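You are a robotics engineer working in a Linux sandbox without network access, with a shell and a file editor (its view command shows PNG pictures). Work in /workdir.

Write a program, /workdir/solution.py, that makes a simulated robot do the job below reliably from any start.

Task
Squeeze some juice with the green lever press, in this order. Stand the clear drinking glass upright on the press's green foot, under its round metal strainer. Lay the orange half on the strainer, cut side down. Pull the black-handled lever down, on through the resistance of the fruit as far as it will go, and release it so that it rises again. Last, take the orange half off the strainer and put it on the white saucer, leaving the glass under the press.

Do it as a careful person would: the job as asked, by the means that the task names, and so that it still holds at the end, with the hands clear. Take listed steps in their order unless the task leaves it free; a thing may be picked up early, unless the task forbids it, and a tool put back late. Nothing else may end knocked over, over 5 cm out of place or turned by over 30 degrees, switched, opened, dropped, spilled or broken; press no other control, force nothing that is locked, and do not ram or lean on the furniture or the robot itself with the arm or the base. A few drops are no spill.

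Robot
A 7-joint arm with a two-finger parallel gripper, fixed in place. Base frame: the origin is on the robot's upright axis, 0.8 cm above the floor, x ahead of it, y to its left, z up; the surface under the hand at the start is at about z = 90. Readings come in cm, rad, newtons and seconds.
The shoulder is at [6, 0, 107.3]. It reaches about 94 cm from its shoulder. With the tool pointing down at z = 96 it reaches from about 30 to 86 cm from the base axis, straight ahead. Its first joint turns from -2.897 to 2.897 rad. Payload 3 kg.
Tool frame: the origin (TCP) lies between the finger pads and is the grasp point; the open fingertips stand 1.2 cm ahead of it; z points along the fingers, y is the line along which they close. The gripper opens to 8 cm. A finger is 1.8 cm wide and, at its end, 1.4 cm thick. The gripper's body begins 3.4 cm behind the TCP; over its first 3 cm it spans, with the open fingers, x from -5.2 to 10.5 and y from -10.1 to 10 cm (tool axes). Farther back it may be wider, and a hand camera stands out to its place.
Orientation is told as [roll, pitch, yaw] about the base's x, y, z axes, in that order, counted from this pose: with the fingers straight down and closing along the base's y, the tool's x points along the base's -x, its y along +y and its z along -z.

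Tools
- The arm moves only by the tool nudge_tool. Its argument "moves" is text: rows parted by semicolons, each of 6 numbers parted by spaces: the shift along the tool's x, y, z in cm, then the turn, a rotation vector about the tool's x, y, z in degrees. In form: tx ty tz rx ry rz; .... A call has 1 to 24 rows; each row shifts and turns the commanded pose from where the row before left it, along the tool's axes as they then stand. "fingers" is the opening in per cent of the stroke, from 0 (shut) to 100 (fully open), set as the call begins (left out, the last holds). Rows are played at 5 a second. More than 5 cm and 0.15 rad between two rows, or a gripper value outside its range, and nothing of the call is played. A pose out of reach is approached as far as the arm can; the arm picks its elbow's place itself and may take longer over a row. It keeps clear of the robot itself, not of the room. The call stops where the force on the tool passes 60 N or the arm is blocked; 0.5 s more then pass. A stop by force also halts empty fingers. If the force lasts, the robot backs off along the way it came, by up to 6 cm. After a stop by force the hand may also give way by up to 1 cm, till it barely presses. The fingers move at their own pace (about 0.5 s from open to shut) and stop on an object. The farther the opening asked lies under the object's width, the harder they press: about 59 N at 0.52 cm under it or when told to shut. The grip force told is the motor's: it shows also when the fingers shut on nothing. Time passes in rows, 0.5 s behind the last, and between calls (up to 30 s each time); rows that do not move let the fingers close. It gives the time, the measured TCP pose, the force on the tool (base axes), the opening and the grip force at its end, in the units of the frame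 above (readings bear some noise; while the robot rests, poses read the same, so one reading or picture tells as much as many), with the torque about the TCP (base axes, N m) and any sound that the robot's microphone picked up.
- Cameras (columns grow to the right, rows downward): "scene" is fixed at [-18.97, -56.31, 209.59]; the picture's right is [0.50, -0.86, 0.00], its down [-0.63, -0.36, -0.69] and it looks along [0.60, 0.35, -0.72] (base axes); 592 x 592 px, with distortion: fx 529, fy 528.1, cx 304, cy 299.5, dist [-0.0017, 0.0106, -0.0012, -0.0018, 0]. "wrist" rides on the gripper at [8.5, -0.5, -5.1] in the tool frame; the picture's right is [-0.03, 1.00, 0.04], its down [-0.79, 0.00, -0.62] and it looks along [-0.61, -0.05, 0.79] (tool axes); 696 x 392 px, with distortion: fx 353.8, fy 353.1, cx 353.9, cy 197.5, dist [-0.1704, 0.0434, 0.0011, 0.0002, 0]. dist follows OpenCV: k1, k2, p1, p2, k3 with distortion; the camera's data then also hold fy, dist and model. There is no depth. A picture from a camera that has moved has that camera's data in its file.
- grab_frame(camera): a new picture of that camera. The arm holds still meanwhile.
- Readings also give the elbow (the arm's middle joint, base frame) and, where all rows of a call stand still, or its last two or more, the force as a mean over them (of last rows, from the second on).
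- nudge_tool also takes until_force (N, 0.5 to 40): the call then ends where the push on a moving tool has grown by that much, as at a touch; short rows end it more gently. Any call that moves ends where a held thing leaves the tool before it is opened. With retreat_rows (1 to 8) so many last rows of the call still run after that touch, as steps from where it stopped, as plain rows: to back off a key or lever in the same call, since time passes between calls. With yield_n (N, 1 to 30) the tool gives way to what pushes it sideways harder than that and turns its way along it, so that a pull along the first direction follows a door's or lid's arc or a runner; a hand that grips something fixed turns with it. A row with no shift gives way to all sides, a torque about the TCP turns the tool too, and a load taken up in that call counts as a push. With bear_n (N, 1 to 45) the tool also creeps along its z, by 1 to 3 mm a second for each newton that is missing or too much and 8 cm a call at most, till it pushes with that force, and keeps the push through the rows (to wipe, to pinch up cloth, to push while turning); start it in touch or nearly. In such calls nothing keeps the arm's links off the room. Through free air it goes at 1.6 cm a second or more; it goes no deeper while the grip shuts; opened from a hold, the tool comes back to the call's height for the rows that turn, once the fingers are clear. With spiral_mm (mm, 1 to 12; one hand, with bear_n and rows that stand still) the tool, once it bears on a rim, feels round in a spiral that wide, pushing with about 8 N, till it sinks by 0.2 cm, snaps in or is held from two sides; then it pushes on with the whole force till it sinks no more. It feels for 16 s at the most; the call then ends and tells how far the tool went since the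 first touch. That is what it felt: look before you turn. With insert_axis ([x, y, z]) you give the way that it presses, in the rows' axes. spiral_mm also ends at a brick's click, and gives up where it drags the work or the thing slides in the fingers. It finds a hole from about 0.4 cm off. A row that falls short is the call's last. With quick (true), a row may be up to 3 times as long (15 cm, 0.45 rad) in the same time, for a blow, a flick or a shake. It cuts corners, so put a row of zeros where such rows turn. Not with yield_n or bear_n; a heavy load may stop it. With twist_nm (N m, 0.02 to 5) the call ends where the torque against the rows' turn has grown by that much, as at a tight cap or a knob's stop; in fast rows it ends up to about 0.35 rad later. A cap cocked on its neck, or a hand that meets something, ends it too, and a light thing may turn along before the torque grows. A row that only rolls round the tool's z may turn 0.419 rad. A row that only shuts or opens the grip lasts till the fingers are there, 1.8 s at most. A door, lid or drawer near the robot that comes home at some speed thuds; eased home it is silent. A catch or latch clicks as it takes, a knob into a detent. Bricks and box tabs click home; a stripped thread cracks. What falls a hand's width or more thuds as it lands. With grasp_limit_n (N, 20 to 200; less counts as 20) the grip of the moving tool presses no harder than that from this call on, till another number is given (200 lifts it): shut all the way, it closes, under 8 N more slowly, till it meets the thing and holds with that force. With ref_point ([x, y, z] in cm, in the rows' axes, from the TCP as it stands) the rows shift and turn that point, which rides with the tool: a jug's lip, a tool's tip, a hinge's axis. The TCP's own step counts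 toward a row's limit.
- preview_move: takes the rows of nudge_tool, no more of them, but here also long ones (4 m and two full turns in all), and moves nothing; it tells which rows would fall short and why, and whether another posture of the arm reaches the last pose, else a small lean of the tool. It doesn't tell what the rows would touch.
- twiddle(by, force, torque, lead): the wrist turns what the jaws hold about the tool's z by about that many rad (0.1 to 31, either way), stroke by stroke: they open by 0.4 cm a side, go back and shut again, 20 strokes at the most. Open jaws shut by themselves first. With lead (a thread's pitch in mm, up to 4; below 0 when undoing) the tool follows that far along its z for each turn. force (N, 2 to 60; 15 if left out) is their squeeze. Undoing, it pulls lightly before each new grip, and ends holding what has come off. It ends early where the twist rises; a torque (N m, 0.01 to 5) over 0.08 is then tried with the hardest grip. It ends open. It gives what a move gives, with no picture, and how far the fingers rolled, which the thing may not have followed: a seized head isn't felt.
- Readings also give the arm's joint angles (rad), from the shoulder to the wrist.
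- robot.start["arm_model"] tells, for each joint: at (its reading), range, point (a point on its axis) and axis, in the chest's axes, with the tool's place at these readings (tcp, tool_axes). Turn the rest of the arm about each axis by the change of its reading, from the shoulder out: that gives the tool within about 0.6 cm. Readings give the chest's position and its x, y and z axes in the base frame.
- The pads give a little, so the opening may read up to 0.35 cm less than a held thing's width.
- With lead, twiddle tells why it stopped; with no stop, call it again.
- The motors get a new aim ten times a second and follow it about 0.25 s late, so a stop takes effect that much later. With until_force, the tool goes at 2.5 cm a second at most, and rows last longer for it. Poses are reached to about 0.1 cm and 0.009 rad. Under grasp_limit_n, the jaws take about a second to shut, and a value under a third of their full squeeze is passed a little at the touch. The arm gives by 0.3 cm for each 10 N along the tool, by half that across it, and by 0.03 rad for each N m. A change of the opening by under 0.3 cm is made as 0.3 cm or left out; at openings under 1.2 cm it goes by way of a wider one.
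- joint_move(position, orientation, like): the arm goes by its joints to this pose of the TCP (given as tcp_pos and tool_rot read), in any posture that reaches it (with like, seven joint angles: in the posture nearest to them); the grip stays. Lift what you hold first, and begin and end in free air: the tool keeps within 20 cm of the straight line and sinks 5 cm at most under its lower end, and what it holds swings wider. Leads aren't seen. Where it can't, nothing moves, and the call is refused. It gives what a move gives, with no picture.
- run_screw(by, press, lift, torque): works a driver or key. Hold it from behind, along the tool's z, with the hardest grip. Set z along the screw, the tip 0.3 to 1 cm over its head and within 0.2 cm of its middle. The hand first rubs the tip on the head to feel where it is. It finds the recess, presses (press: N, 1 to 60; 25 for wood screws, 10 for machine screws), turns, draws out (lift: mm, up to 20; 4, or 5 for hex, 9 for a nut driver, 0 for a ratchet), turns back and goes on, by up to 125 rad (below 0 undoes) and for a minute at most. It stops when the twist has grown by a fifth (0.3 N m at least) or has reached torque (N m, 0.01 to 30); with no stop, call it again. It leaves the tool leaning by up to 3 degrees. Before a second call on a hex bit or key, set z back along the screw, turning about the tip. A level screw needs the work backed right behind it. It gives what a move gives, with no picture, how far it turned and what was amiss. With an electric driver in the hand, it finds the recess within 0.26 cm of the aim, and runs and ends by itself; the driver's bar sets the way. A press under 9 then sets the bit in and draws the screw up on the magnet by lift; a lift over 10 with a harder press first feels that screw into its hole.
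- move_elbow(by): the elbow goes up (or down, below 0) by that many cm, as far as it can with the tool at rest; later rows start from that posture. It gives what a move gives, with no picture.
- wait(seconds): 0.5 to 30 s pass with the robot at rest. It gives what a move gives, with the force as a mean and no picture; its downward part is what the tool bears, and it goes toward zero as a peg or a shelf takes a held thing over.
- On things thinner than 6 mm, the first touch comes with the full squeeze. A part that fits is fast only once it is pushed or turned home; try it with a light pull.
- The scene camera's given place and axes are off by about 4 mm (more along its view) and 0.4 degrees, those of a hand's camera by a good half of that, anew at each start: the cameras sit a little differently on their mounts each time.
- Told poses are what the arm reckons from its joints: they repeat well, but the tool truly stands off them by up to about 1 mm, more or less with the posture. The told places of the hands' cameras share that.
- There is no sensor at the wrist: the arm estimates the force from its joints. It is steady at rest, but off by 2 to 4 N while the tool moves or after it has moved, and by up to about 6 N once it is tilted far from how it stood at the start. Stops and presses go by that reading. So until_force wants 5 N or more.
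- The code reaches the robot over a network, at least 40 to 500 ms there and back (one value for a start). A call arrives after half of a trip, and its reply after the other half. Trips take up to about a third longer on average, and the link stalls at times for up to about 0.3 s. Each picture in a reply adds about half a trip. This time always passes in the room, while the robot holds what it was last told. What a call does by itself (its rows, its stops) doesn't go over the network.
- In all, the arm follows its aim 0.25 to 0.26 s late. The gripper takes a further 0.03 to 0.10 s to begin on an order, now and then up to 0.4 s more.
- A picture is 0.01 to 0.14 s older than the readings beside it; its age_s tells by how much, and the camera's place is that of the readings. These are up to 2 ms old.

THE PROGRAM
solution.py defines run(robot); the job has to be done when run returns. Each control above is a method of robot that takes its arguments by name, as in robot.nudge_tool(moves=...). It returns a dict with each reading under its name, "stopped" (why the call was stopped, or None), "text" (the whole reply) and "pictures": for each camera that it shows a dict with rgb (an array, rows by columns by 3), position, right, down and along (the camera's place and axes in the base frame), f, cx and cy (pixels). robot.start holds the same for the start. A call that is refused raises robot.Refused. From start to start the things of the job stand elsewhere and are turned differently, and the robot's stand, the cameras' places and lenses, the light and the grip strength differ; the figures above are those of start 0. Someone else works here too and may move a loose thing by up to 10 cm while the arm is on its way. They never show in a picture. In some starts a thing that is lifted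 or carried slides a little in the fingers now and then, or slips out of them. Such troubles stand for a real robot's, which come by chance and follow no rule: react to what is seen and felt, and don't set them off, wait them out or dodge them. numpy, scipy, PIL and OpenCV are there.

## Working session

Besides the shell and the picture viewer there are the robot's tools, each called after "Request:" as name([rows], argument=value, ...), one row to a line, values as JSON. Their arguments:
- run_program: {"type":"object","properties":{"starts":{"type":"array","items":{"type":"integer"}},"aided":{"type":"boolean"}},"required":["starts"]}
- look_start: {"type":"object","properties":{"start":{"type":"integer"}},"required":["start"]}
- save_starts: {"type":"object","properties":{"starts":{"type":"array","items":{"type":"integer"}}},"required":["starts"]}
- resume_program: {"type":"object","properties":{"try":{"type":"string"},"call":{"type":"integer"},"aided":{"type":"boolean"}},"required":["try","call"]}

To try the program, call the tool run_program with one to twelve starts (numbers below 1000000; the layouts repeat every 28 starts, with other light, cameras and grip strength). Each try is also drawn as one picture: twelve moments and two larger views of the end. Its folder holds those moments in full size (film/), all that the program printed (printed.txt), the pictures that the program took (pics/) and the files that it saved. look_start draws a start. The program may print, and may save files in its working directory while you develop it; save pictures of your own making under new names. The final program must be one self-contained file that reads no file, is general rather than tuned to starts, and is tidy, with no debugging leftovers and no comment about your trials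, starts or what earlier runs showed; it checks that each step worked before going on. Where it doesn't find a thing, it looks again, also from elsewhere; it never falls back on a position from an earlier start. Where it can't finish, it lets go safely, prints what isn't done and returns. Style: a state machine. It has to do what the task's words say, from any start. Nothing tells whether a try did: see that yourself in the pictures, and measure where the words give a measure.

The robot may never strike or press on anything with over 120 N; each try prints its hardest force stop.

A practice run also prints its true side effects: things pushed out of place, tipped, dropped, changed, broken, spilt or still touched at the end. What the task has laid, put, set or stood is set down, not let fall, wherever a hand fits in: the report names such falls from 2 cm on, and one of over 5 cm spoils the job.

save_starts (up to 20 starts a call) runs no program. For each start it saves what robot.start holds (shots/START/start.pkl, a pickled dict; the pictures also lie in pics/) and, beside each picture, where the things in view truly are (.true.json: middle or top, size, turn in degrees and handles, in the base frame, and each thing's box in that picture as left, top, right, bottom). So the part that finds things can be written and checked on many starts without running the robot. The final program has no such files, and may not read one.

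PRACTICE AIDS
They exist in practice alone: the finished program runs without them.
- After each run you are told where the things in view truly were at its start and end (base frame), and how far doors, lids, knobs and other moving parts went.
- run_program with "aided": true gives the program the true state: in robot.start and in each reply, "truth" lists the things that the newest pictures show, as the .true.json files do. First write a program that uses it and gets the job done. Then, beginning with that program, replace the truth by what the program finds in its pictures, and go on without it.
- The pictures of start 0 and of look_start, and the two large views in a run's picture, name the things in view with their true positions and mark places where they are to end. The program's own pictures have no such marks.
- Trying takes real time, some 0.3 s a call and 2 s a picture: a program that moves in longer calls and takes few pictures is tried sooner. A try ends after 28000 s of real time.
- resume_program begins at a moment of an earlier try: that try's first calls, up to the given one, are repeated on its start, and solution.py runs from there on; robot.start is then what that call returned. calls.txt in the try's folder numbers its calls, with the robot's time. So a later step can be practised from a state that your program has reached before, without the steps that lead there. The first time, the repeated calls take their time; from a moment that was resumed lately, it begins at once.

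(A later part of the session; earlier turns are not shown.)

```bash
cd /workdir && cat src/30_arm.py src/40_routes.py src/50_view.py
```

```text
# ---------------------------------------------------------------- the arm

def reading_pose(reading):
    return Pose(np.array(reading["tcp_pos"], float),
                Rotation.from_euler("xyz", reading["tool_rot"]).as_matrix() @ TOOL_DOWN)


def picture_pose(picture):
    axes = np.column_stack([picture["right"], picture["down"], picture["along"]])
    return Pose(np.array(picture["position"], float), Rotation.from_matrix(axes).as_matrix())


class Arm:
    """The robot's controls, in the press frame."""

    def __init__(self, robot, space):
        self.robot, self.space = robot, space
        self.reading = robot.start
        self.aim = reading_pose(robot.start)

    @property
    def q(self):
        return np.array(self.reading["joint angles"])

    @property
    def pose(self):
        return relative(self.space.site, reading_pose(self.reading))

    @property
    def force(self):
        return np.array(self.reading["ft_force"]) @ self.space.site.axes

    @property
    def opening(self):
        return self.reading["gripper_width"]

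    def glide(self, poses, step=3.0, **options):
        """Move through poses in straight lines; return why the arm stopped early, or None."""
        rows, last = [], self.aim
        for pose in poses:
            for target in between(last, compose(self.space.site, pose), step, min(0.1, 0.05 * step)):
                move = relative(last, target)
                row = [*move.point, *Rotation.from_matrix(move.axes).as_rotvec(degrees=True)]
                rows.append(" ".join(f"{value:.4f}" for value in row))
                last = target
        for first in range(0, len(rows), 24):
            self.reading = self.robot.nudge_tool(moves="; ".join(rows[first:first + 24]), **options)
            if self.reading["stopped"]:
                self.aim = reading_pose(self.reading)
                return self.reading["stopped"]
        self.aim = last
        return None

    def move(self, poses, step=3.0, **options):
        """Like glide, where a stop is a setback."""
        stopped = self.glide(poses, step, **options)
        if stopped:
            raise Setback(stopped)

    def creep(self, poses):
        """Move slowly where things are near; meeting one is a setback."""
        self.move(poses, 1.5, until_force=11)

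    def touch(self, pose):
        """Move very slowly towards a pose till something is met; tell whether it was."""
        self.rest()
        stopped = self.glide([pose], 0.25, until_force=6)
        return bool(stopped) and "force" in stopped

    def rest(self, rows=3, **options):
        self.reading = self.robot.nudge_tool(moves="; ".join(["0 0 0 0 0 0"] * rows), **options)
        if self.reading["stopped"]:
            self.aim = reading_pose(self.reading)

    def grip(self, force):
        self.rest(7, fingers=0, grasp_limit_n=force)

    def open(self, width=FULL_OPENING):
        self.rest(4, fingers=100 * width / FULL_OPENING, grasp_limit_n=200)

    def travel(self, goal):
        """Go to a posture by the joints, round whatever is in the way."""
        if abs(goal - self.q).max() < 0.03:
            return
        path = self.space.joint_path(self.q, goal)
        if path is None:
            raise Setback("no free way for the arm")
        for start, end in zip(path, path[1:]):
            stops = np.linspace(start, end, int(abs(end - start).max() / 0.6) + 2)
            for last, q in zip(stops, stops[1:]):
                origins, axes = link_frames(np.linspace(last, q, 5)[1:])
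                way = [Pose(*frame) for frame in zip(origins[:, 6], axes[:, 6])]
                try:
                    self.reading = self.robot.joint_move(
                        position=way[-1].point.tolist(), like=q.tolist(),
                        orientation=Rotation.from_matrix(way[-1].axes @ TOOL_DOWN).as_euler("xyz").tolist())
                except self.robot.Refused:
                    self.move([relative(self.space.site, pose) for pose in way])
                self.aim = reading_pose(self.reading) if self.reading["stopped"] else way[-1]
                if self.reading["stopped"]:
                    raise Setback(self.reading["stopped"])


# ---------------------------------------------------------------- ways to take and put things

Grip = namedtuple("Grip", "tilt height setback")
Hook = namedtuple("Hook", "top_roll facing")

ORANGE_GRIP = Grip(23 * DEG, 2.1, 0.0)
HOOK_RADIUS, HOOK_DEPTH = HANDLE_END - 1.8, 2.0

# How far in front of the spout the glass is set down to change the grip, and in the end.
STAGING_DISTANCE, FINAL_DISTANCE = 6.6, 0.6

# Stations of the tool before it grips: so far back and up from the grip, maybe at another tilt.
ABOVE_GLASS = ((7, 15, 10 * DEG), (1.5, 7.5, 10 * DEG), (3, 4.5), (3.5, 1), (0, 0))
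SLANT_TO_GLASS = ((11, 15, 22 * DEG), (5.5, 9.5, 22 * DEG), (4.5, 4.5), (3.5, 1), (0, 0))
BESIDE_GLASS = ((17, 18, 18 * DEG), (12, 13, 22 * DEG), (9, 5), (4.5, 0.7), (0, 0))
FAR_BESIDE_GLASS = ((21, 21, 18 * DEG), (17, 16, 22 * DEG), (14, 3), (4.5, 0.3), (0, 0))
ABOVE_COUNTER = ((8, 13), (3.5, 6.5), (0.5, 2.8), (0, 0))
ABOVE_STRAINER = ((12, 9.5), (3.5, 6.5), (0.5, 2.8), (0, 0))

# Where the hand looks over the counter from: x, y, z, heading and tilt in degrees.
SURVEY_STATIONS = ((-22, 2, 38, 0, -15), (-13, 16, 31, -30, 5), (-21, -25, 37, 10, -15), (-13, -16, 29, 45, 8))
SPARE_STATIONS = ((-10, -18, 33, 0, -8), (-24, -36, 35, 0, -18), (-25, -12, 33, 0, -20), (-23, 16, 33, 0, -18),
                  (-6, 18, 33, 0, -5))


def grip_pose(grip, base, heading, back=0.0, up=0.0, tilt=None):
    """The tool that grips a thing standing at base, or stands back and up from there."""
    point = base - (grip.setback + back) * ahead(heading) + (grip.height + up) * UP
    return tool_pose(point, heading, grip.tilt if tilt is None else tilt)


def approach(grip, base, heading, stations):
    return [grip_pose(grip, base, heading, *station) for station in stations]


def heading_of(pose):
    return np.arctan2(-pose.axes[0, 1], pose.axes[1, 1])


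def headings(limit):
    return np.arange(-limit, limit + 1, 10) * DEG


def before_spout(distance, heading):
    return FOOT_TOP * UP - distance * ahead(heading)


def load_balls(grip, thing):
    """Balls in the tool frame that cover a gripped thing."""
    tool = grip_pose(grip, np.zeros(3), 0.0)
    centres = [(thing.radius - 1.0) * ahead(angle) + height * UP
               for angle in np.arange(8) * 45 * DEG for height in np.arange(1.0, thing.height - 1, 3.6)]
    return [(*((centre - tool.point) @ tool.axes), 1.0) for centre in centres]


def glass_grip(glass, tilt):
    """The deepest grip across the glass that leaves its rim clear of the palm."""
    setback = np.sin(tilt) * np.clip(glass.radius - 2.55, 0.7, 1.15)
    depth = (PALM_DEPTH - 0.4 - (glass.radius - setback) * np.sin(tilt)) / np.cos(tilt)
    return Grip(tilt, glass.height - np.clip(depth, 1.0, 2.5), setback)


def flat_glass_grip(glass, camera_ball):
    """The flattest grip, to fit under the strainer, that keeps the hand camera off the ground."""
    x, _, z, radius = camera_ball
    for tilt in np.arange(64, 44, -1) * DEG:
        grip = glass_grip(glass, tilt)
        if grip.height - x * np.sin(tilt) - z * np.cos(tilt) - radius > 1.1:
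            break
    return grip


def slide(grip, start, heading):
    """Poses that lift the glass just off the foot and take it under the spout."""
    return [shifted(start, 0.6 * UP), grip_pose(grip, before_spout(FINAL_DISTANCE, heading), heading, up=0.6)]


def detours(start, end, heights=(0,)):
    """Pairs of poses to pass between two poses, straight or swinging out to the front, with a cost."""
    first, last = heading_of(start), heading_of(end)
    for height, front in product(heights, (None, -12, -19, -26)):
        pair = []
        for pose, part in ((start, 0.2), (end, 0.8)):
            point = start.point + part * (end.point - start.point) if front is None else pose.point.copy()
            point[2] = max(point[2], pose.point[2]) + height
            if front is not None:
                point[0] = front
            turn = first + part * wrap(last - first) - heading_of(pose)
            pair.append(Pose(point, turn_about(2, turn) @ pose.axes))
        yield pair, 0.5 * height


def hook_pose(hook, angle, back=0.0):
    """The tool with the handle between its palm and its pads, at an angle of the lever.

    The hand rolls round the handle on the way: a finger draws it from the side at the top, and the
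    palm bears on it from above at the bottom, so the pull never depends on friction.
    """
    outward = lever_point(angle, 1.0) - PIVOT
    side = np.array([0.0, 1.0, 0.0])
    roll = hook.top_roll * np.clip(1 - angle / (54 * DEG), 0, 1)
    x, z = hook.facing * outward, np.cos(roll) * np.cross(outward, side) + np.sin(roll) * side
    return Pose(lever_point(angle, HOOK_RADIUS) + (HOOK_DEPTH - back) * z, np.column_stack([x, np.cross(z, x), z]))


def lever_angle(pose):
    """The angle of the lever whose handle lies against the palm of the tool at a pose."""
    arm = pose.point - (PALM_DEPTH - HANDLE_RADIUS) * pose.axes[:, 2] - PIVOT
    return LEVER_TRAVEL - np.arctan2(arm[2], -arm[0])


# ---------------------------------------------------------------- pictures

def circles(*profile):
    """Points on level circles, each given by its radius and height."""
    return np.array([radius * ahead(angle) + height * UP
                     for radius, height in profile for angle in np.arange(0, 360, 7.5) * DEG])


def lattice(*ranges):
    return np.array(list(product(*ranges)), float)


FOOT_SHAPE = lattice(*(np.array([(FOOT_FRONT, FOOT_BACK), (-FOOT_SIDE, FOOT_SIDE), (0, FOOT_TOP)]) + [0.07, -0.07]))
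COLUMN_SHAPE = lattice((8, 13), (-2.4, 2.4), (FOOT_TOP, 28))
STRAINER_SHAPE = circles((0.6, 15.7), (STRAINER_RADIUS, STRAINER_TOP - 0.8), (STRAINER_RADIUS, STRAINER_TOP + 1))
ORANGE_SHAPE = circles((ORANGE_RADIUS, 0.25), (3.35, 1.45), (2.6, 2.65), (1.1, ORANGE_HEIGHT))
SAUCER_SHAPE = circles((SAUCER_RADIUS, SAUCER_HEIGHT))

Trace = namedtuple("Trace", "points normals pixels")


class View:
    """A picture, with its camera's pose; hidden are convex shapes that block the sight."""

    def __init__(self, picture, pose, hidden=()):
        self.picture, self.pose = picture, pose
        rgb = cv2.GaussianBlur(np.float32(picture["rgb"]), (0, 0), 0.6)
        red, green, blue = np.moveaxis(np.log(rgb + 10), 2, 0)
        self.brightness = (red + green + blue) / 3
        self.greenness = 2 * green - red - blue
        self.green_edge = (rgb[..., 1] - rgb[..., 0]) / rgb.mean()
        self.redness = red - green
        self.paleness = blue - red / 2
        self.blocked = np.zeros_like(red)
        for shape in hidden:
            cv2.fillConvexPoly(self.blocked, cv2.convexHull(np.int32(self.project(shape))), np.nan)

    def project(self, points, pose=None):
        """Pixels of points; those behind the camera come out far outside the picture."""
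        pose, lens = pose or self.pose, self.picture
        x, y, z = np.moveaxis((points - pose.point) @ pose.axes, -1, 0)
        z = np.maximum(z, 0.55 * np.hypot(x, y) + 1e-6)
        x, y = x / z, y / z
        k1, k2, p1, p2, k3 = lens["dist"]
        square = x * x + y * y
        gain = 1 + square * (k1 + square * (k2 + square * k3)) + 2 * (p1 * y + p2 * x)
        return np.stack([lens["f"] * (x * gain + p2 * square) + lens["cx"],
                         lens["fy"] * (y * gain + p1 * square) + lens["cy"]], -1)

    def sample(self, image, pixels):
        """An image's values at a table of pixels; NaN where they are out of sight."""
        return cv2.remap(image + self.blocked, np.float32(pixels), None, cv2.INTER_LINEAR, borderValue=np.nan)

    def shows(self, points):
        return np.isfinite(self.sample(self.brightness, self.project(points)[None])[0])

    def scale(self, point):
        """Pixels to a cm at a point."""
        return self.picture["f"] / np.linalg.norm(point - self.pose.point)

    def outline(self, shape, count):
        """Evenly spaced points on a convex shape's outline, and their outward normals in the picture."""
        rays = shape - self.pose.point
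        rays = Rotation.align_vectors([UP], [rays.mean(0)])[0].apply(rays)
        corners = cv2.convexHull(np.float32(rays[:, :2] / rays[:, 2:]), returnPoints=False)[:, 0]
        loop = shape[np.append(corners, corners[0])]
        way = np.append(0, np.linalg.norm(np.diff(loop, axis=0), axis=1).cumsum())
        stations = (np.arange(count)[:, None] + [0.5, 0.51]) * way[-1] / count
        points = np.stack([np.interp(stations, way, column) for column in loop.T], -1)
        along = np.diff(self.project(points), axis=1)[:, 0]
        return points[:, 0], along[:, ::-1] * [1, -1] / (np.linalg.norm(along, axis=1, keepdims=True) + 1e-9)

    def trace(self, image, shape, reach, line=False, count=80):
        """Where a shape's outline shows, up to reach from its place, and how much of it is in sight.

        The outline is a drop of the image's values going outward, or else a dark line.
        """
        points, normals = self.outline(shape, count)
        scale = self.scale(shape.mean(0))
        blur = max(1.0, 0.08 * scale)
        offsets = np.arange(-reach * scale - 3 * blur, reach * scale + 3 * blur, 0.25)
        pixels = self.project(points)[:, None] + offsets[:, None] * normals[:, None]
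        profiles = self.sample(image, pixels)
        seen = np.isfinite(profiles).all(1)
        order = 2 if line else 1
        response = gaussian_filter1d(np.nan_to_num(profiles), 4 * blur, order=order) * (-4 * blur) ** order
        response[:, abs(offsets) > reach * scale] = 0
        found = seen & (response.max(1) > 0.02)
        return Trace(points[found], normals[found], pixels[found, response[found].argmax(1)]), seen.sum()

    def misses(self, trace, points=None, pose=None):
        """How many pixels outside the traced outline its points lie."""
        pixels = self.project(trace.points if points is None else points, pose)
        return ((pixels - trace.pixels) * trace.normals).sum(1)

    def fit(self, image, shape, base, reaches, line=False, leeway=(0.15, 0.005)):
        """Fit a shape that stands near base: its base, size factor, and the share of outline that fits.

        The leeway tells how freely its height and its size factor may change.
        """
        def misses(guess):
            return self.misses(trace, base + guess[:3] + (1 + guess[3]) * spokes) / tolerance

        def errors(guess):
            miss = misses(guess)
            return np.append(miss / np.sqrt(1 + miss ** 2), guess[2:] / leeway)

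        change, tolerance = np.zeros(4), 0.7 + 0.04 * self.scale(base + shape.mean(0))
        for reach in reaches:
            trace, seen = self.trace(image, base + change[:3] + (1 + change[3]) * shape, reach, line)
            if len(trace.points) < 20:
                return base, 1.0, 0.0
            spokes = (trace.points - base - change[:3]) / (1 + change[3])
            change = min((change + [*shift, 0, 0] for shift in reach * lattice(*[np.linspace(-1, 1, 13)] * 2)),
                         key=lambda guess: np.minimum(abs(misses(guess)), 3).sum())
            change = least_squares(errors, change, x_scale=[1, 1, 1, 0.2]).x
        return base + change[:3], 1 + change[3], (abs(misses(change)) < 1.5).sum() / max(seen, 50)

    def rings(self, image, area, height, radii, cell, line=False, count=3):
        """The likeliest level rings over an area at a height, as pairs of centre and radius."""
        x, y = np.meshgrid(*(np.arange(low - radii[-1], high + radii[-1], cell) for low, high in area))
        points = np.stack([x, y, np.full_like(x, height)], -1)
        plan = self.sample(image, self.project(points))
        seen = cv2.erode(np.uint8(np.isfinite(plan)), np.ones((7, 7)))
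        plan = np.nan_to_num(plan)
        if line:
            plan = cv2.morphologyEx(plan, cv2.MORPH_BLACKHAT, cv2.getStructuringElement(cv2.MORPH_ELLIPSE, (7, 7)))
            xx, xy, yy = (gaussian_filter(plan, 1.2, order) for order in ((0, 2), (1, 1), (2, 0)))
            directions = yy - xx - 2j * xy
        else:
            directions = -gaussian_filter(plan, 1.0, (0, 1)) - 1j * gaussian_filter(plan, 1.0, (1, 0))
        directions *= seen / (abs(directions) + 0.015)
        steps = np.arange(-int(radii[-1] / cell) - 2, int(radii[-1] / cell) + 3)
        offsets = steps + 1j * steps[:, None]
        scores = []
        for radius in radii:
            weights = np.exp(-(abs(offsets) - radius / cell) ** 2)
            kernel = weights / weights.sum() * np.exp(1j * np.angle(offsets) * (2 if line else 1))
            scores.append(sum(cv2.filter2D(part(directions), -1, part(kernel), borderType=cv2.BORDER_CONSTANT)
                              for part in (np.real, np.imag)))
        score, size, found = np.max(scores, 0), np.argmax(scores, 0), []
        for _ in range(count):
            best = np.unravel_index(score.argmax(), score.shape)
            found.append((points[best], radii[size[best]]))
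            score[np.hypot(x - x[best], y - y[best]) < radii[0]] = -1
        return found


def find_press(view):
    """The press frame, roughly, from the green parts in a view with a base-frame pose; or None."""
    green = np.clip((view.greenness - np.median(view.greenness) - 0.12) / 0.15, 0, 1) * (view.green_edge > 0.02)

    def overlap(site):
        drawing = np.zeros(green.shape, np.uint8)
        for shape, colour in ((FOOT_SHAPE, 1), (COLUMN_SHAPE, 1), (STRAINER_SHAPE[::4], 0)):
            pixels = view.project(site[:3] + shape @ turn_about(2, site[3]).T)
            cv2.fillConvexPoly(drawing, cv2.convexHull(np.int32(pixels + 0.5)), colour)
        around = cv2.dilate(drawing, np.ones((15, 15))) - drawing
        return cv2.mean(green, drawing)[0] - cv2.mean(green, around)[0]

    def climb(site):
        score = overlap(site)
        for step in (3.0, 1.5, 0.7, 0.3):
            while True:
                trials = site + step * np.kron([[1], [-1]], [[1, 0, 0, 0], [0, 1, 0, 0], [0, 0, 0, 3 * DEG]])
                scores = [overlap(trial) for trial in trials]
                if max(scores) <= score:
                    break
                site, score = trials[np.argmax(scores)], max(scores)
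        return score, site

    places = lattice(np.arange(-50, 110, 2.5), np.arange(-110, 110, 2.5), [COUNTER_LEVEL])
    patch = circles((4, FOOT_TOP), (7, FOOT_TOP), (10, FOOT_TOP))[::3]
    place = places[np.nansum(view.sample(green, view.project(places[:, None] + patch)), 1).argmax()]
    facing = np.arctan2(place[1], place[0])
    score, site = max((climb(np.append(place, facing + turn * DEG)) for turn in range(-75, 76, 30)),
                      key=lambda result: result[0])
    return Pose(site[:3], turn_about(2, site[3])) if score > 0.55 else None
```

```bash
cd /workdir && cat src/60_eyes.py dev/spy.py dev/build.sh dev/lib.py dev/logs.py
```

```text
COUNTER_AREA = ((-31, 24), (-55, 34))
STRAINER_AREA = ((-4, 4), (-4, 4))

# How a thing shows: in which image, its shape, and the level ring that it is searched by.
Model = namedtuple("Model", "image shape ring_radius ring_height cell line reaches")


class Eyes:
    """Finds the press and the loose things with the hand camera."""

    def __init__(self, robot, arm):
        self.robot, self.arm, self.space = robot, arm, arm.space
        self.mount_error = np.zeros(6)
        self.foot_traces = []
        self.sizes = {"orange": (ORANGE_RADIUS, ORANGE_HEIGHT), "saucer": (SAUCER_RADIUS, SAUCER_HEIGHT)}
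        self.models = {"orange": Model("redness", ORANGE_SHAPE, 3.7, 1.2, 0.4, False, (1.5, 0.4)),
                       "saucer": Model("paleness", SAUCER_SHAPE, SAUCER_RADIUS, SAUCER_HEIGHT, 0.25, False, (0.8, 0.4))}

    @staticmethod
    def camera_pose(picture, site, mount_error):
        correction = Pose(mount_error[:3], Rotation.from_rotvec(mount_error[3:]).as_matrix())
        return relative(site, compose(picture_pose(picture), correction))

    def look(self, hidden=()):
        """A new view of the hand camera, with shapes besides the fingers that block it."""
        picture = self.robot.grab_frame(camera="wrist")["pictures"]["wrist"]
        finger = np.vstack([lattice((-1.1, 1.1), (-0.3, 1.8), [1.4]), lattice((-1.4, 1.4), (-0.3, 3.4), [-PALM_DEPTH])])
        tool = self.arm.pose
        fingers = [tool.point + (finger + [0, self.arm.opening / 2, 0]) * [1, side, 1] @ tool.axes.T for side in (1, -1)]
        return View(picture, self.camera_pose(picture, self.space.site, self.mount_error), [*fingers, *hidden])

    def register(self, view):
        """Fit the press frame and the camera's mounting to the foot's outline in this and earlier views."""
        def site_of(guess):
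            return Pose(guess[:3], turn_about(2, guess[3]))

        def misses(guess, seen_in, trace):
            return seen_in.misses(trace, pose=self.camera_pose(seen_in.picture, site_of(guess), guess[4:]))

        def errors(guess, softness):
            miss = np.concatenate([misses(guess, *pair) for pair in self.foot_traces + [(view, trace)]])
            return np.concatenate([0.5 * miss / np.sqrt(1 + (miss / softness) ** 2),
                                   [guess[2] - COUNTER_LEVEL], guess[4:7] / 0.2, guess[7:] / 0.004])

        site = self.space.site
        fit = np.array([*site.point, np.arctan2(site.axes[1, 0], site.axes[0, 0]), *self.mount_error])
        for reach in (1.2, 0.5) if self.foot_traces else (5.0, 2.5, 1.2, 0.5):
            trace, _ = view.trace(view.green_edge, FOOT_SHAPE, reach, count=120)
            fit = least_squares(errors, fit, x_scale="jac", args=(reach * reach * 6,)).x
            view.pose = self.camera_pose(view.picture, site_of(fit), fit[4:])
        fits = (abs(misses(fit, view, trace)) < 1.5).sum() > 50
        if fits:
            self.space.site, self.mount_error = site_of(fit), fit[4:]
            self.foot_traces.append((view, trace))
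        for each in [view] + [pair[0] for pair in self.foot_traces]:
            each.pose = self.camera_pose(each.picture, self.space.site, self.mount_error)
        return fits

    def measure_glass(self, views):
        """Get the glass's size from pairs of views whose sight lines to a dark ring meet."""
        level, sights, sizes = 10.0, [], []
        for view in views:
            for centre, radius in view.rings(view.brightness, COUNTER_AREA, level, np.arange(2.7, 4.1, 0.1), 0.1, True):
                centre, factor, share = view.fit(view.brightness, circles((radius, 0)), centre, (0.4, 0.25), True, (0.01, 0.1))
                if share > 0.6:
                    sights.append((view.pose.point, centre - view.pose.point, radius * factor))
        for pair in combinations(sights, 2):
            eyes, rays, radii = (np.array(column) for column in zip(*pair))
            reach = np.linalg.lstsq(rays.T * [1, -1], eyes[1] - eyes[0], rcond=None)[0]
            centres, radii = eyes + reach[:, None] * rays, reach * radii
            if (np.linalg.norm(centres[0] - centres[1]) < 0.4 and np.ptp(radii) < 0.12
                    and np.linalg.norm(eyes[0] - eyes[1]) > 8 and 8.5 < centres[0, 2] < 11.5):
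                sizes.append((radii.mean(), centres[:, 2].mean()))
        if sizes:
            radius, height = np.median(sizes, 0)
            self.sizes["glass"] = radius + RIM_LINE_INSET, height
            self.models["glass"] = Model("brightness", circles((radius, height)), radius, height, 0.1, True, (0.5, 0.25))

    def sightings(self, name, view):
        """Places where a view shows a thing, each with the share of its outline that fits there."""
        model, eye = self.models[name], view.pose.point
        image, lift = getattr(view, model.image), model.ring_height * UP
        guesses = [self.space.things[name].base + lift] if name in self.space.things else []
        for area, level in [(COUNTER_AREA, FOOT_TOP / 2)] + [(STRAINER_AREA, STRAINER_TOP)] * (name == "orange"):
            if eye[2] > level + model.ring_height + 4:
                guesses += [centre for centre, _ in view.rings(
                    image, area, level + model.ring_height, model.ring_radius * np.array([0.94, 0.98, 1.02, 1.06]),
                    model.cell, model.line)]
        for centre in guesses:
            ground, ray = self.space.ground(centre), centre - eye
            if ground is not None and -ray[2] > 0.38 * np.linalg.norm(ray):
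                base = eye + ray * (ground + lift[2] - eye[2]) / ray[2] - lift
                base, _, share = view.fit(image, model.shape, base, model.reaches, model.line)
                glass = self.space.things.get("glass")
                is_juice = name == "orange" and glass and np.linalg.norm(base - glass.base) < 6
                if share > 0.55 and not is_juice:
                    yield share, np.append(base[:2], ground)

    def find(self, name, *views):
        """Note where views show a thing best, the later ones counting more; tell whether any does."""
        found = [(share + 0.03 * order, base) for order, view in enumerate(views)
                 for share, base in (self.sightings(name, view) if name in self.models else ())]
        if found:
            self.space.things[name] = Thing(max(found, key=lambda pair: pair[0])[1], *self.sizes[name])
        return bool(found)

    def sees_glass_walls(self):
        """Whether both sides of the glass show where they should, in a view from beside it."""
        view, glass = self.look(), self.space.things["glass"]
        ray = glass.base - view.pose.point
        heights = np.linspace(0.3, 0.9, 24)[:, None, None] * glass.height
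        radii = glass.radius * np.interp(heights, (0, glass.height), (GLASS_TAPER, 1)) + np.arange(-0.5, 0.51, 0.02)[:, None]
        shares = []
        for side in (1, -1):
            spoke = ahead(np.arctan2(-ray[1], -ray[0]) + side * np.arccos(glass.radius / np.hypot(*ray[:2])))
            band = view.sample(view.brightness, view.project(glass.base + radii * spoke + heights * UP))
            slopes = abs(gaussian_filter1d(band, 1.5, order=1))
            shares.append(np.nan_to_num(gaussian_filter1d(slopes, 2) / 0.012).clip(0, 1).mean(0).max())
        self.dbg = shares
        return min(shares) > 0.55

    def sees_juice(self, view):
        bottom = self.space.things["glass"].base + circles((1.5, 1.5))
        return (view.sample(view.redness, view.project(bottom)[None]) > 0.15).mean() > 0.4


import pickle, sys, time
class Spy:
    def __init__(s, robot):
        s.r=robot; s.start=robot.start; s.Refused=robot.Refused; s.T={}; s.log=[]; s.tag=''; s.note(robot.start,'start')
    def note(s,r,name):
        s.T.update({a['name']:a for a in r.get('truth') or []})
        s.log.append((name,s.tag,r))
        if r['stopped']: print('   STOP',name,r.get('time_s'),r['stopped'][:75],r.get('ft_force'))
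        if r.get('heard'): print('   SOUND',r.get('time_s'),r['heard'])
    def __getattr__(s,n):
        def f(**kw):
            try: r=getattr(s.r,n)(**kw)
            except s.Refused as e: print('   REFUSED',n,e); s.log.append((n,s.tag,{'refused':str(e)})); raise
            s.note(r,n); return r
        return f

def run(robot):
    np.set_printoptions(suppress=True,precision=2,linewidth=200)
    robot=Spy(robot); out=sys.stdout; sys.stdout=open('out.txt','w',buffering=1)
    job=Job(robot)
    def true(name):
        T=robot.T.get(dict(glass='juice glass',orange='orange half',saucer='saucer')[name])
        if T: return (np.array(T['centre'])-(1.4 if name=='orange' else T['size'][2]/2)*UP-job.space.site.point)@job.space.site.axes
    def wrap_state(n):
        f=getattr(job,n)
        def g():
            robot.tag=n; print(f"[{len(robot.log)}] {job.arm.reading['time_s']:.0f}s {n.upper()} tcp {job.arm.pose.point} h {heading_of(job.arm.pose)/DEG:.0f} w {job.arm.opening} F {job.arm.force.round(0)}"+(' angle %.1f'%(lever_angle(job.arm.pose)/DEG) if job.hook else '')); return f()
        setattr(job,n,g)
    for st in State:
        if hasattr(job,st.name.lower()): wrap_state(st.name.lower())
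    def after(obj,n,say):
        f=getattr(obj,n)
        def g(*a,**k):
            r=f(*a,**k); print(f'   [{len(robot.log)-1}]',n,*say(r,*a)); return r
        setattr(obj,n,g)
    sg=job.eyes.sightings; last=[]
    def sightings(n,v):
        r=list(sg(n,v)); last.append(max([round(float(x[0]),2) for x in r],default=0)); return r
    job.eyes.sightings=sightings
    def found(r,n,*v):
        o=[n,list(last)]; last.clear()
        if r: o.append(job.things[n].base)
        if true(n) is not None: o+=['err',job.things[n].base-true(n)] if r else ['MISSED true',true(n)]
        return o
    after(job.eyes,'find',found)
    after(job.eyes,'measure_glass',lambda r,v:[np.array(job.eyes.sizes.get('glass',0))*[2,1],robot.T.get('juice glass',{}).get('size'),'traces',len(job.eyes.foot_traces),'site',job.space.site.point+STRAINER_TOP*UP-robot.T.get('press strainer',{}).get('top',0),'mount',job.eyes.mount_error[:3]])
    after(job.eyes,'sees_glass_walls',lambda r:[r,np.array(getattr(job.eyes,'dbg',0))])
    after(job.eyes,'sees_juice',lambda r,v:[r])
    after(job.arm,'touch',lambda r,p:[r,job.arm.pose.point-p.point,job.arm.force.round(0),*([true(job.hold.name),robot.T['juice glass']['tilt']] if job.hold and robot.T else [])])
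    after(job,'grasp',lambda r,n,g,f:[n,'tilt %.0f'%(g.tilt/DEG),job.arm.opening,job.arm.reading['gripper_force'],true(n)])
    try: job.run()
    finally:
        pickle.dump(robot.log,open('log.pkl','wb')); sys.stdout=out
        print(''.join(l for l in open('out.txt') if l[0] not in ' [' and not l.startswith('DBG'))[-600:])
#!/bin/bash
cd /workdir
if [ "$1" = final ]; then cat src/*.py > solution.py; else cat src/*.py dev/spy.py > solution.py; fi
python3 -m py_compile solution.py && wc -l solution.py
import sys,glob,time; sys.path.insert(0,'/workdir/dev')
import logs, meas, pickle
from logs import Log, tile
exec(''.join(open(f).read() for f in sorted(glob.glob('/workdir/src/*.py'))))
np.set_printoptions(suppress=True,precision=2,linewidth=200)
yaw=lambda p:np.arctan2(p.axes[1,0],p.axes[0,0])
class Fake:
    def __init__(s,run):
        s.g=Log(run); s.start=s.g.L[0][2]; st=s.start
        s.sp=Space(st['arm_model']['range'],relative(reading_pose(st),picture_pose(st['pictures']['wrist'])))
        s.arm=Arm(s,s.sp); s.eyes=Eyes(s,s.arm); p=st['pictures']['scene']; r=find_press(View(p,picture_pose(p))); s.sp.site=r[0] if not isinstance(r,Pose) else r
    def grab_frame(s,camera): return s.cur
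    def views(s):
        for i,(n,t,r) in enumerate(s.g.L):
            if 'tcp_pos' in r: s.arm.reading=r
            if i and 'wrist' in (r.get('pictures') or {}): s.cur=r; yield i,t,s.eyes.look()
    def true(s,i,name):
        T=s.g.T[i][dict(glass='juice glass',orange='orange half',saucer='saucer')[name]]
        return (np.array(T['centre'])-(1.4 if name=='orange' else T['size'][2]/2)*UP-s.sp.site.point)@s.sp.site.axes
RUNS=[r.split('/')[-1] for r in sorted(glob.glob('/workdir/runs/008*')+glob.glob('/workdir/runs/009*')+glob.glob('/workdir/runs/010*'))]
import pickle, numpy as np, cv2, sys, os
sys.path.insert(0,'/workdir/dev')
from meas import *
from scipy.spatial.transform import Rotation
np.set_printoptions(suppress=True,precision=2,linewidth=200)
def Rz(a): return np.array([[np.cos(a),-np.sin(a),0],[np.sin(a),np.cos(a),0],[0,0,1]])
class Log:
    def __init__(s,run):
        s.L=pickle.load(open(f'/workdir/runs/{run}/log.pkl','rb'))
        T={a['name']:a for a in s.L[0][2]['truth']}
        p=T['press strainer']; s.P=np.array(p['top'])-[0,0,21.5]; s.a=np.radians(p['yaw']+180); s.R=Rz(s.a)
        s.T=[]; cur={}
        for n,t,r in s.L:
            cur=dict(cur); cur.update({a['name']:a for a in r.get('truth') or []}); s.T.append(cur)
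    def loc(s,p): return (np.array(p)-s.P)@s.R
    def pics(s):
        for i,(n,t,r) in enumerate(s.L):
            for cam,c in (r.get('pictures') or {}).items():
                c={k:(np.array(v) if isinstance(v,list) else v) for k,v in c.items()}
                yield i,t,cam,local(c,s.P,s.a)
```

```bash
cd /workdir && cat src/70_job.py
```

```text
# ---------------------------------------------------------------- the job

class State(Enum):
    FIND_PRESS = auto()
    SURVEY = auto()
    TAKE_GLASS = auto()
    STAGE_GLASS = auto()
    SLIDE_GLASS = auto()
    INSPECT = auto()
    TAKE_ORANGE = auto()
    LOAD_ORANGE = auto()
    HOOK_LEVER = auto()
    PULL_LEVER = auto()
    RELEASE_LEVER = auto()
    SERVE_ORANGE = auto()
    RECOVER = auto()
    DONE = auto()
    GIVEN_UP = auto()


MOST_SETBACKS = 10
SQUEEZE_FORCE = 57.0

Hold = namedtuple("Hold", "name grip way")


class Job:
    """The state machine: each state has a method of its name, which returns the next state."""

    def __init__(self, robot):
        start = robot.start
        self.robot = robot
        self.space = Space(start["arm_model"]["range"],
                           relative(reading_pose(start), picture_pose(start["pictures"]["wrist"])))
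        self.things = self.space.things
        self.arm = Arm(robot, self.space)
        self.eyes = Eyes(robot, self.arm)
        self.hold = self.hook = None
        self.pulled = self.squeezed = self.walls_doubted = False
        self.setbacks = 0

    def run(self):
        state = State.FIND_PRESS
        while state not in (State.DONE, State.GIVEN_UP):
            try:
                state = getattr(self, state.name.lower())()
            except (Setback, self.robot.Refused) as setback:
                print(f"{state.name}: {setback}")
                self.setbacks += 1
                state = State.RECOVER if self.setbacks < MOST_SETBACKS + 3 else State.GIVEN_UP
        if state is State.DONE:
            print("Done: the juice is in the glass under the press, and the orange half is on the saucer.")
        else:
            print("Not done: " + ("; ".join(text for _, text in self.open_steps()) or "the last check") + ".")

    # ------------------------------------------------------------ what is left to do

    def stands_at(self, name, place, tolerance):
        return name in self.things and np.linalg.norm(self.things[name].base - place) < tolerance

    def open_steps(self):
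        """The steps that remain by what was last seen, in order: their first states and their words."""
        if not self.stands_at("glass", FOOT_TOP * UP, 1.6):
            yield State.TAKE_GLASS, "standing the glass under the strainer"
        if not self.squeezed:
            if not self.stands_at("orange", STRAINER_TOP * UP, 1.1):
                yield State.TAKE_ORANGE, "laying the orange half on the strainer"
            yield State.HOOK_LEVER, "squeezing it with the lever"
        if not (self.squeezed and "saucer" in self.things and self.stands_at("orange", self.things["saucer"].base, 2.5)):
            yield State.TAKE_ORANGE, "putting the orange half on the saucer"

    def next_step(self):
        return next((state for state, _ in self.open_steps()), State.DONE)

    # ------------------------------------------------------------ moves that the states share

    def enter(self, routes, touching=()):
        """Bring the empty hand to the first pose of the best of some routes; that route, or None."""
        route, q = self.space.choose(routes, self.arm.q, touching, entries=8)
        if route:
            self.arm.travel(q)
            self.arm.move(route.poses[:1])
        return route

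    def plan(self, routes, touching=(), loaded=slice(0)):
        """The best of some routes that lead on from where the hand is, or None."""
        load = load_balls(self.hold.grip, self.things[self.hold.name]) if self.hold else ()
        whole = [route._replace(poses=[self.arm.pose] + route.poses) for route in routes]
        route, _ = self.space.choose(whole, self.arm.q, touching, load, loaded)
        return route and route._replace(poses=route.poses[1:])

    def close_in(self, name, stations):
        """Look at a thing from each station in turn; how far off it stands, or None if it has moved."""
        planned = self.things[name].base
        for order, pose in enumerate(stations):
            self.go([pose])
            before = self.things[name].base
            if not self.eyes.find(name, self.look()):
                self.go(stations[:1])
                if order and self.eyes.find(name, self.look()):
                    return None
                raise Setback(f"the {name} is not to be seen where it was")
            if not self.stands_at(name, before, 0.6 if order else 1.2):
                self.go(stations[:1])
                return None
        return self.things[name].base - planned

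    def look(self):
        if self.hold:
            return self.eyes.look([self.arm.pose.point - ORANGE_GRIP.height * UP + 1.15 * (ORANGE_SHAPE - 0.5 * UP)])
        return self.eyes.look()

    def go(self, poses, step=2.5):
        """Move through free air, and make sure that what is held is still there."""
        self.arm.move(poses, step)
        if self.hold:
            self.hold.way.extend(poses)
            if not self.holding():
                raise Setback(f"the {self.hold.name} has left the fingers")

    def holding(self):
        return 4.8 < self.arm.opening < 7.9 and self.arm.reading["gripper_force"] > 5

    def grasp(self, name, grip, force):
        self.arm.grip(force)
        if not self.holding():
            raise Setback(f"the fingers shut to {self.arm.opening} cm, which is no grip on the {name}")
        self.hold = Hold(name, grip, [self.arm.pose])

    def set_down(self, pose):
        """Lower what is held till it stands, with the tool at about a pose, and let go of it."""
        name, grip, _ = self.hold
        for _ in range(2):
            met = self.arm.touch(shifted(pose, -0.9 * UP))
            if self.arm.pose.point[2] < pose.point[2] + 0.4:
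                break
        if not (met and self.holding()):
            raise Setback(f"the {name} was not felt to come down on anything")
        if name == "orange":
            self.arm.open(2 * ORANGE_RADIUS + 0.2)
            self.arm.move([shifted(self.arm.pose, 0.5 * UP)])
        self.arm.open()
        self.hold = None
        base = pose.point + grip.setback * ahead(heading_of(pose)) - grip.height * UP
        self.things[name] = self.things[name]._replace(base=base)

    def withdraw(self):
        """Take the open hand back and up from what is between its fingers."""
        pose = self.arm.pose
        back = -ahead(heading_of(pose))
        ways = ((0.5, 4), (7, 13)), ((4.5, 1), (9, 10)), ((4.5, 0.5), (10, 6)), ((9, 0.3), (16, 4))
        route = self.plan([Route([shifted(pose, far * back + high * UP) for far, high in way]) for way in ways],
                          tuple(self.things))
        poses = route.poses if route else [shifted(pose, -length * pose.axes[:, 2]) for length in (5, 8)]
        self.arm.creep(poses[:1])
        self.arm.move(poses[1:], 2.0)

    def swing_lever(self, angle):
        """Take the hooked hand along the lever's arc to an angle."""
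        for _ in range(4):
            now = lever_angle(relative(self.space.site, self.arm.aim))
            angles = np.linspace(now, angle, int(abs(angle - now) / (1.5 * DEG)) + 2)[1:]
            stopped = self.arm.glide([hook_pose(self.hook, each) for each in angles], 2.0)
            if not stopped:
                return
            if "left the tool" not in stopped:
                break
        raise Setback(stopped)

    def let_lever_go(self):
        """Let the lever rise with the hand, open the fingers near the top and draw them off."""
        self.swing_lever(2 * DEG)
        self.arm.open()
        self.arm.move([hook_pose(self.hook, 0, 1), hook_pose(self.hook, 0, 9)], 1.5)
        self.hook = None

    # ------------------------------------------------------------ the states

    def find_press(self):
        """Find the press in the fixed camera's picture, drawing the hand in if it hides it."""
        pictures = [self.robot.start["pictures"]["scene"]]
        for _ in range(4):
            for picture in pictures:
                site = find_press(View(picture, picture_pose(picture)))
                if site:
                    self.space.site = site
                    if self.space.clearance(self.arm.q)[0] < 7:
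                        self.arm.move([shifted(self.arm.pose, self.space.way_out(self.arm.q, self.arm.pose, 1.5))], 1.5)
                    return State.SURVEY
            point = self.arm.pose.point
            self.arm.glide([shifted(self.arm.pose, 4 * UP - 6 * ahead(np.arctan2(point[1], point[0])))], until_force=10)
            pictures = [self.robot.grab_frame(camera=camera)["pictures"][camera] for camera in ("scene", "wrist")]
        print("The press is not to be seen.")
        return State.GIVEN_UP

    def survey(self):
        """Look over the counter from several sides: fix the press frame and find the loose things."""
        views, unseen = [], ()
        for x, y, z, heading, tilt in SURVEY_STATIONS + SPARE_STATIONS:
            routes = [Route([tool_pose([x + forth, y, z + up], (heading + turn) * DEG, (tilt + lean) * DEG)] * 2,
                            0.3 * (abs(forth) + up) + 0.1 * (abs(turn) + lean))
                      for forth, up, turn, lean in product((-4, 0, 4), (0, 4), (-20, 0, 20), (0, 10))]
            if not self.enter(routes):
                continue
            views.append(self.eyes.look())
            if len(self.eyes.foot_traces) < 4:
                self.eyes.register(views[-1])
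            if len(views) >= len(SURVEY_STATIONS) and len(self.eyes.foot_traces) >= 2:
                if "glass" not in self.eyes.sizes:
                    self.eyes.measure_glass(views)
                unseen = [name for name in ("glass", "saucer", "orange") if not self.eyes.find(name, *views)]
                if not unseen:
                    return State.INSPECT if self.pulled and not self.squeezed else self.next_step()
        for name in unseen:
            self.things.pop(name, None)
        self.setbacks += 3
        raise Setback("not found: " + ", ".join(unseen or ["the foot of the press"]))

    def take_glass(self):
        """Grip the glass across its outside: steeply to carry it, flat if it is on the foot already."""
        for _ in range(5):
            glass = self.things["glass"]
            flat = flat_glass_grip(glass, self.space.balls[-1, 1:])
            route, then = None, State.SLIDE_GLASS
            if glass.base[2] > 0:
                route = self.enter([Route(approach(flat, glass.base, heading, way)
                                          + slide(flat, grip_pose(flat, glass.base, heading), part * heading), 0.0, flat)
                                    for way in (BESIDE_GLASS, FAR_BESIDE_GLASS) for heading in headings(100)
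                                    for part in (1, 0.6)], ("glass",))
            if not route:
                options = [(32 * DEG, ABOVE_GLASS), (32 * DEG, SLANT_TO_GLASS), (15 * DEG, ABOVE_GLASS),
                           (46 * DEG, BESIDE_GLASS), (flat.tilt, FAR_BESIDE_GLASS)]
                route, then = self.enter([Route(approach(glass_grip(glass, tilt), glass.base, heading, way),
                                                2.0 * rank, glass_grip(glass, tilt))
                                          for rank, (tilt, way) in enumerate(options) for heading in headings(120)],
                                         ("glass",)), State.STAGE_GLASS
            if not route:
                raise Setback("the hand cannot get at the glass")
            offset = self.close_in("glass", route.poses[:2])
            if offset is None:
                continue
            poses = [shifted(pose, offset) for pose in route.poses[:5]]
            self.arm.creep(poses[2:4])
            if not self.eyes.sees_glass_walls() and not self.walls_doubted:
                self.walls_doubted = True
                self.arm.creep(poses[2:0:-1])
                self.arm.move(poses[:1])
                continue
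            self.walls_doubted = False
            self.arm.creep(poses[4:])
            self.grasp("glass", route.detail, 40)
            return then
        raise Setback("the glass does not stay in one place")

    def stage_glass(self):
        """Carry the glass low to the front of the foot, and change to the flat grip there."""
        glass, grip = self.things["glass"], self.hold.grip
        flat = flat_glass_grip(glass, self.space.balls[-1, 1:])
        height = 0.7 if glass.base[2] > 0 else 2.1
        lifted = shifted(self.arm.pose, (FOOT_TOP + height - glass.base[2]) * UP)
        routes = []
        for heading in headings(80):
            spot = before_spout(STAGING_DISTANCE, heading)
            landing = approach(grip, spot, heading, ((6, height), (0.7, height), (0, 0)))
            regrip = [grip_pose(glass_grip(glass, (grip.tilt + flat.tilt) / 2), spot, heading, 0.8),
                      *approach(flat, spot, heading, ((0.8, 0), (0, 0)))]
            routes += [Route([lifted, *pair, *landing, *regrip, *slide(flat, regrip[-1], heading)], cost)
                       for pair, cost in detours(lifted, landing[0], (0, 1.2, 4))]
        whole = self.plan(routes, ("glass",), slice(1, 5))
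        route = whole or self.plan([route._replace(poses=route.poses[:6]) for route in routes], ("glass",), slice(1, 5))
        if not route:
            raise Setback("no free way to the foot for the glass")
        self.go(route.poses[:1], 1.0)
        self.go(route.poses[1:4], 2.0)
        self.arm.creep(route.poses[4:5])
        self.set_down(route.poses[5])
        if not whole:
            self.withdraw()
            return State.TAKE_GLASS
        self.arm.creep(route.poses[6:9])
        self.grasp("glass", flat, 40)
        return State.SLIDE_GLASS

    def slide_glass(self):
        """Take the glass in the flat grip under the spout and stand it there."""
        heading = heading_of(self.arm.pose)
        routes = [Route(slide(self.hold.grip, self.arm.pose, part * heading), 5 - 5 * part) for part in (1, 0.8, 0.6)]
        route = self.plan(routes, ("glass",)) or routes[0]
        self.arm.creep(route.poses)
        self.set_down(shifted(route.poses[-1], -0.6 * UP))
        self.withdraw()
        return State.INSPECT

    def inspect(self):
        """Look at the press from the front: the glass, any juice in it, and the orange if it was loaded."""
        loaded = self.things["orange"].base[2] > STRAINER_TOP - 1
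        unseen = ["glass"] + ["orange"] * loaded
        for side, up in ((0, 9.5), (-25, 7.5), (25, 11)):
            routes = [Route([grip_pose(ORANGE_GRIP, STRAINER_TOP * UP, heading, 13, up, 17 * DEG)] * 2,
                            5 * abs(heading - side * DEG)) for heading in headings(50)]
            if self.enter(routes):
                view = self.eyes.look()
                unseen = [name for name in unseen if not self.eyes.find(name, view)]
                self.squeezed |= self.pulled and self.eyes.sees_juice(view)
                if not unseen and self.squeezed == self.pulled:
                    return self.next_step()
        self.pulled = self.squeezed or (self.pulled and bool(unseen))
        raise Setback("not seen at the press: " + ", ".join(unseen or ["juice"]))

    def take_orange(self):
        for _ in range(5):
            base = self.things["orange"].base
            way = ABOVE_STRAINER if base[2] > STRAINER_TOP - 1 else ABOVE_COUNTER
            route = self.enter([Route(approach(ORANGE_GRIP, base, heading, way), abs(heading))
                                for heading in headings(100)], ("orange",))
            if not route:
                raise Setback("the hand cannot get at the orange")
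            offset = self.close_in("orange", route.poses[:2])
            if offset is not None:
                self.arm.creep([shifted(pose, offset) for pose in route.poses[2:]])
                self.grasp("orange", ORANGE_GRIP, 28)
                return State.SERVE_ORANGE if self.squeezed else State.LOAD_ORANGE
        raise Setback("the orange does not stay in one place")

    def carry_orange(self, base, stations, touching):
        """Carry the orange to the first of some stations above base; the poses of them all."""
        pose = self.arm.pose
        back = -ahead(heading_of(pose))
        if np.hypot(*pose.point[:2]) < STRAINER_RADIUS:
            leaving = [shifted(pose, 3 * UP), shifted(pose, 5 * UP + 12 * back)]
        else:
            rise = max(base[2] + ORANGE_GRIP.height + 5 - pose.point[2], 0)
            leaving = [shifted(pose, min(rise, 3) * UP), shifted(pose, rise * UP)]
        routes = []
        for heading in headings(100):
            landing = approach(ORANGE_GRIP, base, heading, stations)
            routes += [Route(leaving + pair + landing, cost) for pair, cost in detours(leaving[-1], landing[0])]
        route = self.plan(routes, touching, slice(1, -1))
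        if not route:
            raise Setback("no free way for the orange")
        self.go(route.poses[:1], 1.0)
        self.go(route.poses[1:5], 2.0)
        return route.poses[4:]

    def load_orange(self):
        poses = self.carry_orange(STRAINER_TOP * UP, ((12, 5), (3.5, 4.5), (0.5, 2.8), (0, 0)), ("orange",))
        self.go(poses[1:3], 1.2)
        self.set_down(poses[3])
        self.withdraw()
        return State.INSPECT

    def hook_lever(self):
        """Bring the palm against the handle from the side and close the fingers loosely behind it."""
        hooks = [Hook(side * roll * DEG, facing)
                 for side, roll, facing in product((1, -1), (85, 95, 105, 120, 135), (1, -1))]
        route = self.enter([Route([hook_pose(hook, 0, 9)] + [hook_pose(hook, angle * DEG) for angle in range(0, 73, 6)],
                                  5 * abs(hook.top_roll), hook) for hook in hooks], ("lever",))
        if not route:
            raise Setback("the hand cannot follow the lever")
        self.hook = route.detail
        self.arm.creep([hook_pose(self.hook, 0, 1.2)])
        met = self.arm.touch(hook_pose(self.hook, 0, -1.5))
        self.arm.move([hook_pose(self.hook, 0)])
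        self.arm.open(1.3)
        if not met or self.arm.opening > 2.1:
            raise Setback("the handle is not felt inside the fingers")
        return State.PULL_LEVER

    def pull_lever(self):
        """Pull the lever onto the fruit, then bear on it as hard as the arm may while the juice runs."""
        angle = 59 * DEG
        self.swing_lever(angle)
        for _ in range(2):
            self.arm.rest()
            while (lack := SQUEEZE_FORCE - np.linalg.norm(self.arm.force)) > 1 and angle < LEVER_TRAVEL + 6 * DEG:
                angle += np.clip(lack / 12, 0.2, 2.0) * DEG
                if self.arm.glide([hook_pose(self.hook, angle)] * 3, 0.3):
                    break
            self.pulled |= lever_angle(self.arm.pose) > LEVER_TRAVEL - 6 * DEG and lack < 8
            self.arm.rest(20)
        return State.RELEASE_LEVER

    def release_lever(self):
        self.let_lever_go()
        if not self.pulled:
            raise Setback("the lever was not felt to bear on the fruit at the end of its way")
        view = self.eyes.look()
        handle = view.sample(view.brightness, view.project(lever_point(0, np.linspace(HANDLE_START + 1, HANDLE_END - 2, 20)))[None])
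        print('DBG handle', np.percentile(handle - np.median(view.brightness), [10, 50, 90]))
        return State.INSPECT

    def serve_orange(self):
        for _ in range(5):
            poses = self.carry_orange(self.things["saucer"].base + SAUCER_FLOOR * UP, ABOVE_COUNTER, ("orange", "saucer"))
            offset = self.close_in("saucer", poses[:2])
            if offset is not None:
                self.go([shifted(poses[2], offset)], 1.2)
                self.set_down(shifted(poses[3], offset))
                self.withdraw()
                view = self.eyes.look()
                seen = self.eyes.find("saucer", view) and self.eyes.find("orange", view)
                return State.INSPECT if seen else State.SURVEY
        raise Setback("the saucer does not stay in one place")

    def recover(self):
        """Let go safely: the lever is led up, and a held thing goes back to where it was taken."""
        if self.hook:
            self.let_lever_go()
        else:
            if self.hold and self.holding() and len(self.hold.way) > 1:
                way = self.hold.way[::-1]
                del self.hold.way[1:]
                self.arm.creep(way[:-1])
                self.set_down(way[-1])
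            self.hold = None
            self.arm.open()
            self.withdraw()
        return State.SURVEY if self.setbacks < MOST_SETBACKS else State.GIVEN_UP


def run(robot):
    Job(robot).run()
```

```bash
cd /workdir && dev/build.sh
```

```text
1391 solution.py
```

Request:
run_program(starts=[2], aided=true)

```text
start 2: the program crashed; ended at 70 s after 46 calls; force stops 0; side effects: orange press lever was not taken as far as it goes; picture: runs/011_start2/film.png
truly, at the start (base frame, cm): juice glass middle [55.0, 28.2, 95.6], turned -79.0 degrees; foot of the orange press top [41.6, 40.6, 91.8], turned -128.0 degrees; orange half middle [14.0, 36.6, 91.8]; press strainer top [41.6, 40.6, 111.9], turned -128.0 degrees; orange press lever middle [43.9, 43.5, 131.9], turned to -0.0 degrees (shut 0.0, open 68.0); saucer middle [38.4, 62.9, 91.4], turned 152.0 degrees; carbonator clamp lever middle [73.9, 20.2, 125.5], turned to 0.0 degrees (shut 0.0, open 60.0); table water bottle middle [71.6, -12.2, 100.4], turned -40.0 degrees; gas cylinder valve middle [85.4, 20.2, 122.0], turned to 0.0 degrees (shut 0.0, open 90.0); farm milk bottle middle [85.6, -15.0, 98.9], turned -38.0 degrees
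truly, at the end (base frame, cm): juice glass middle [41.6, 40.0, 97.0], turned -48.0 degrees; foot of the orange press top [41.6, 40.6, 91.8], turned -128.0 degrees; orange half middle [14.0, 36.6, 91.8]; press strainer top [41.6, 40.6, 111.9], turned -128.0 degrees; orange press lever middle [43.9, 43.5, 131.9], turned to -0.0 degrees (shut 0.0, open 68.0); saucer middle [38.4, 62.9, 91.4], turned 152.0 degrees; gas key middle [70.5, 26.4, 101.4], slid to -0.0 (shut 0.0, open 0.4); top label drawer middle [39.7, 30.1, 73.3], slid to 0.0 (shut 0.0, open 40.0); carbonator clamp lever middle [73.9, 20.2, 125.5], turned to 0.0 degrees (shut 0.0, open 60.0)
truly, parts that move: orange press lever turns from 0 (shut) to 68 (open) degrees: -0 at the start, -0 to -0 on the way, -0 at the end; carbonator clamp lever turns from 0 (shut) to 60 (open) degrees: 0 at the start, 0 to 0 on the way, 0 at the end; gas cylinder valve turns from 0 (shut) to 90 (open) degrees: 0 at the start, 0 to 0 on the way, 0 at the end; gas key slides from 0 (shut) to 4 (open) mm: -0 at the start, -0 to -0 on the way, -0 at the end; nut mill run key slides from 0 (shut) to 4 (open) mm: -0 at the start, -0 to -0 on the way, -0 at the end; nut hopper lid turns from 0 (shut) to 100 (open) degrees: -0 at the start, -0 to -0 on the way, -0 at the end; nut butter mill power switch turns from -25 (shut) to 25 (open) degrees: -25 at the start, -25 to -25 on the way, -25 at the end; top label drawer slides from 0 (shut) to 400 (open) mm: 0 at the start, 0 to 0 on the way, 0 at the end

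Traceback (most recent call last):
  File "solution.py", line 1388, in run
    try: job.run()
         ~~~~~~~^^
  File "solution.py", line 959, in run
    state = getattr(self, state.name.lower())()
  File "solution.py", line 1364, in g
    robot.tag=n; print(f"[{len(robot.log)}] {job.arm.reading['time_s']:.0f}s {n.upper()} tcp {job.arm.pose.point} h {heading_of(job.arm.pose)/DEG:.0f} w {job.arm.opening} F {job.arm.force.round(0)}"+(' angle %.1f'%(lever_angle(job.arm.pose)/DEG) if job.hook else '')); return f()
                                                                                                                                                                                                                                                                                    ~^^
  File "solution.py", line 1210, in inspect
    unseen = ["glass"] + ["orange"] * loaded
                         ~~~~~~~~~~~^~~~~~~~
TypeError: can't multiply sequence by non-int of type 'numpy.bool'
```

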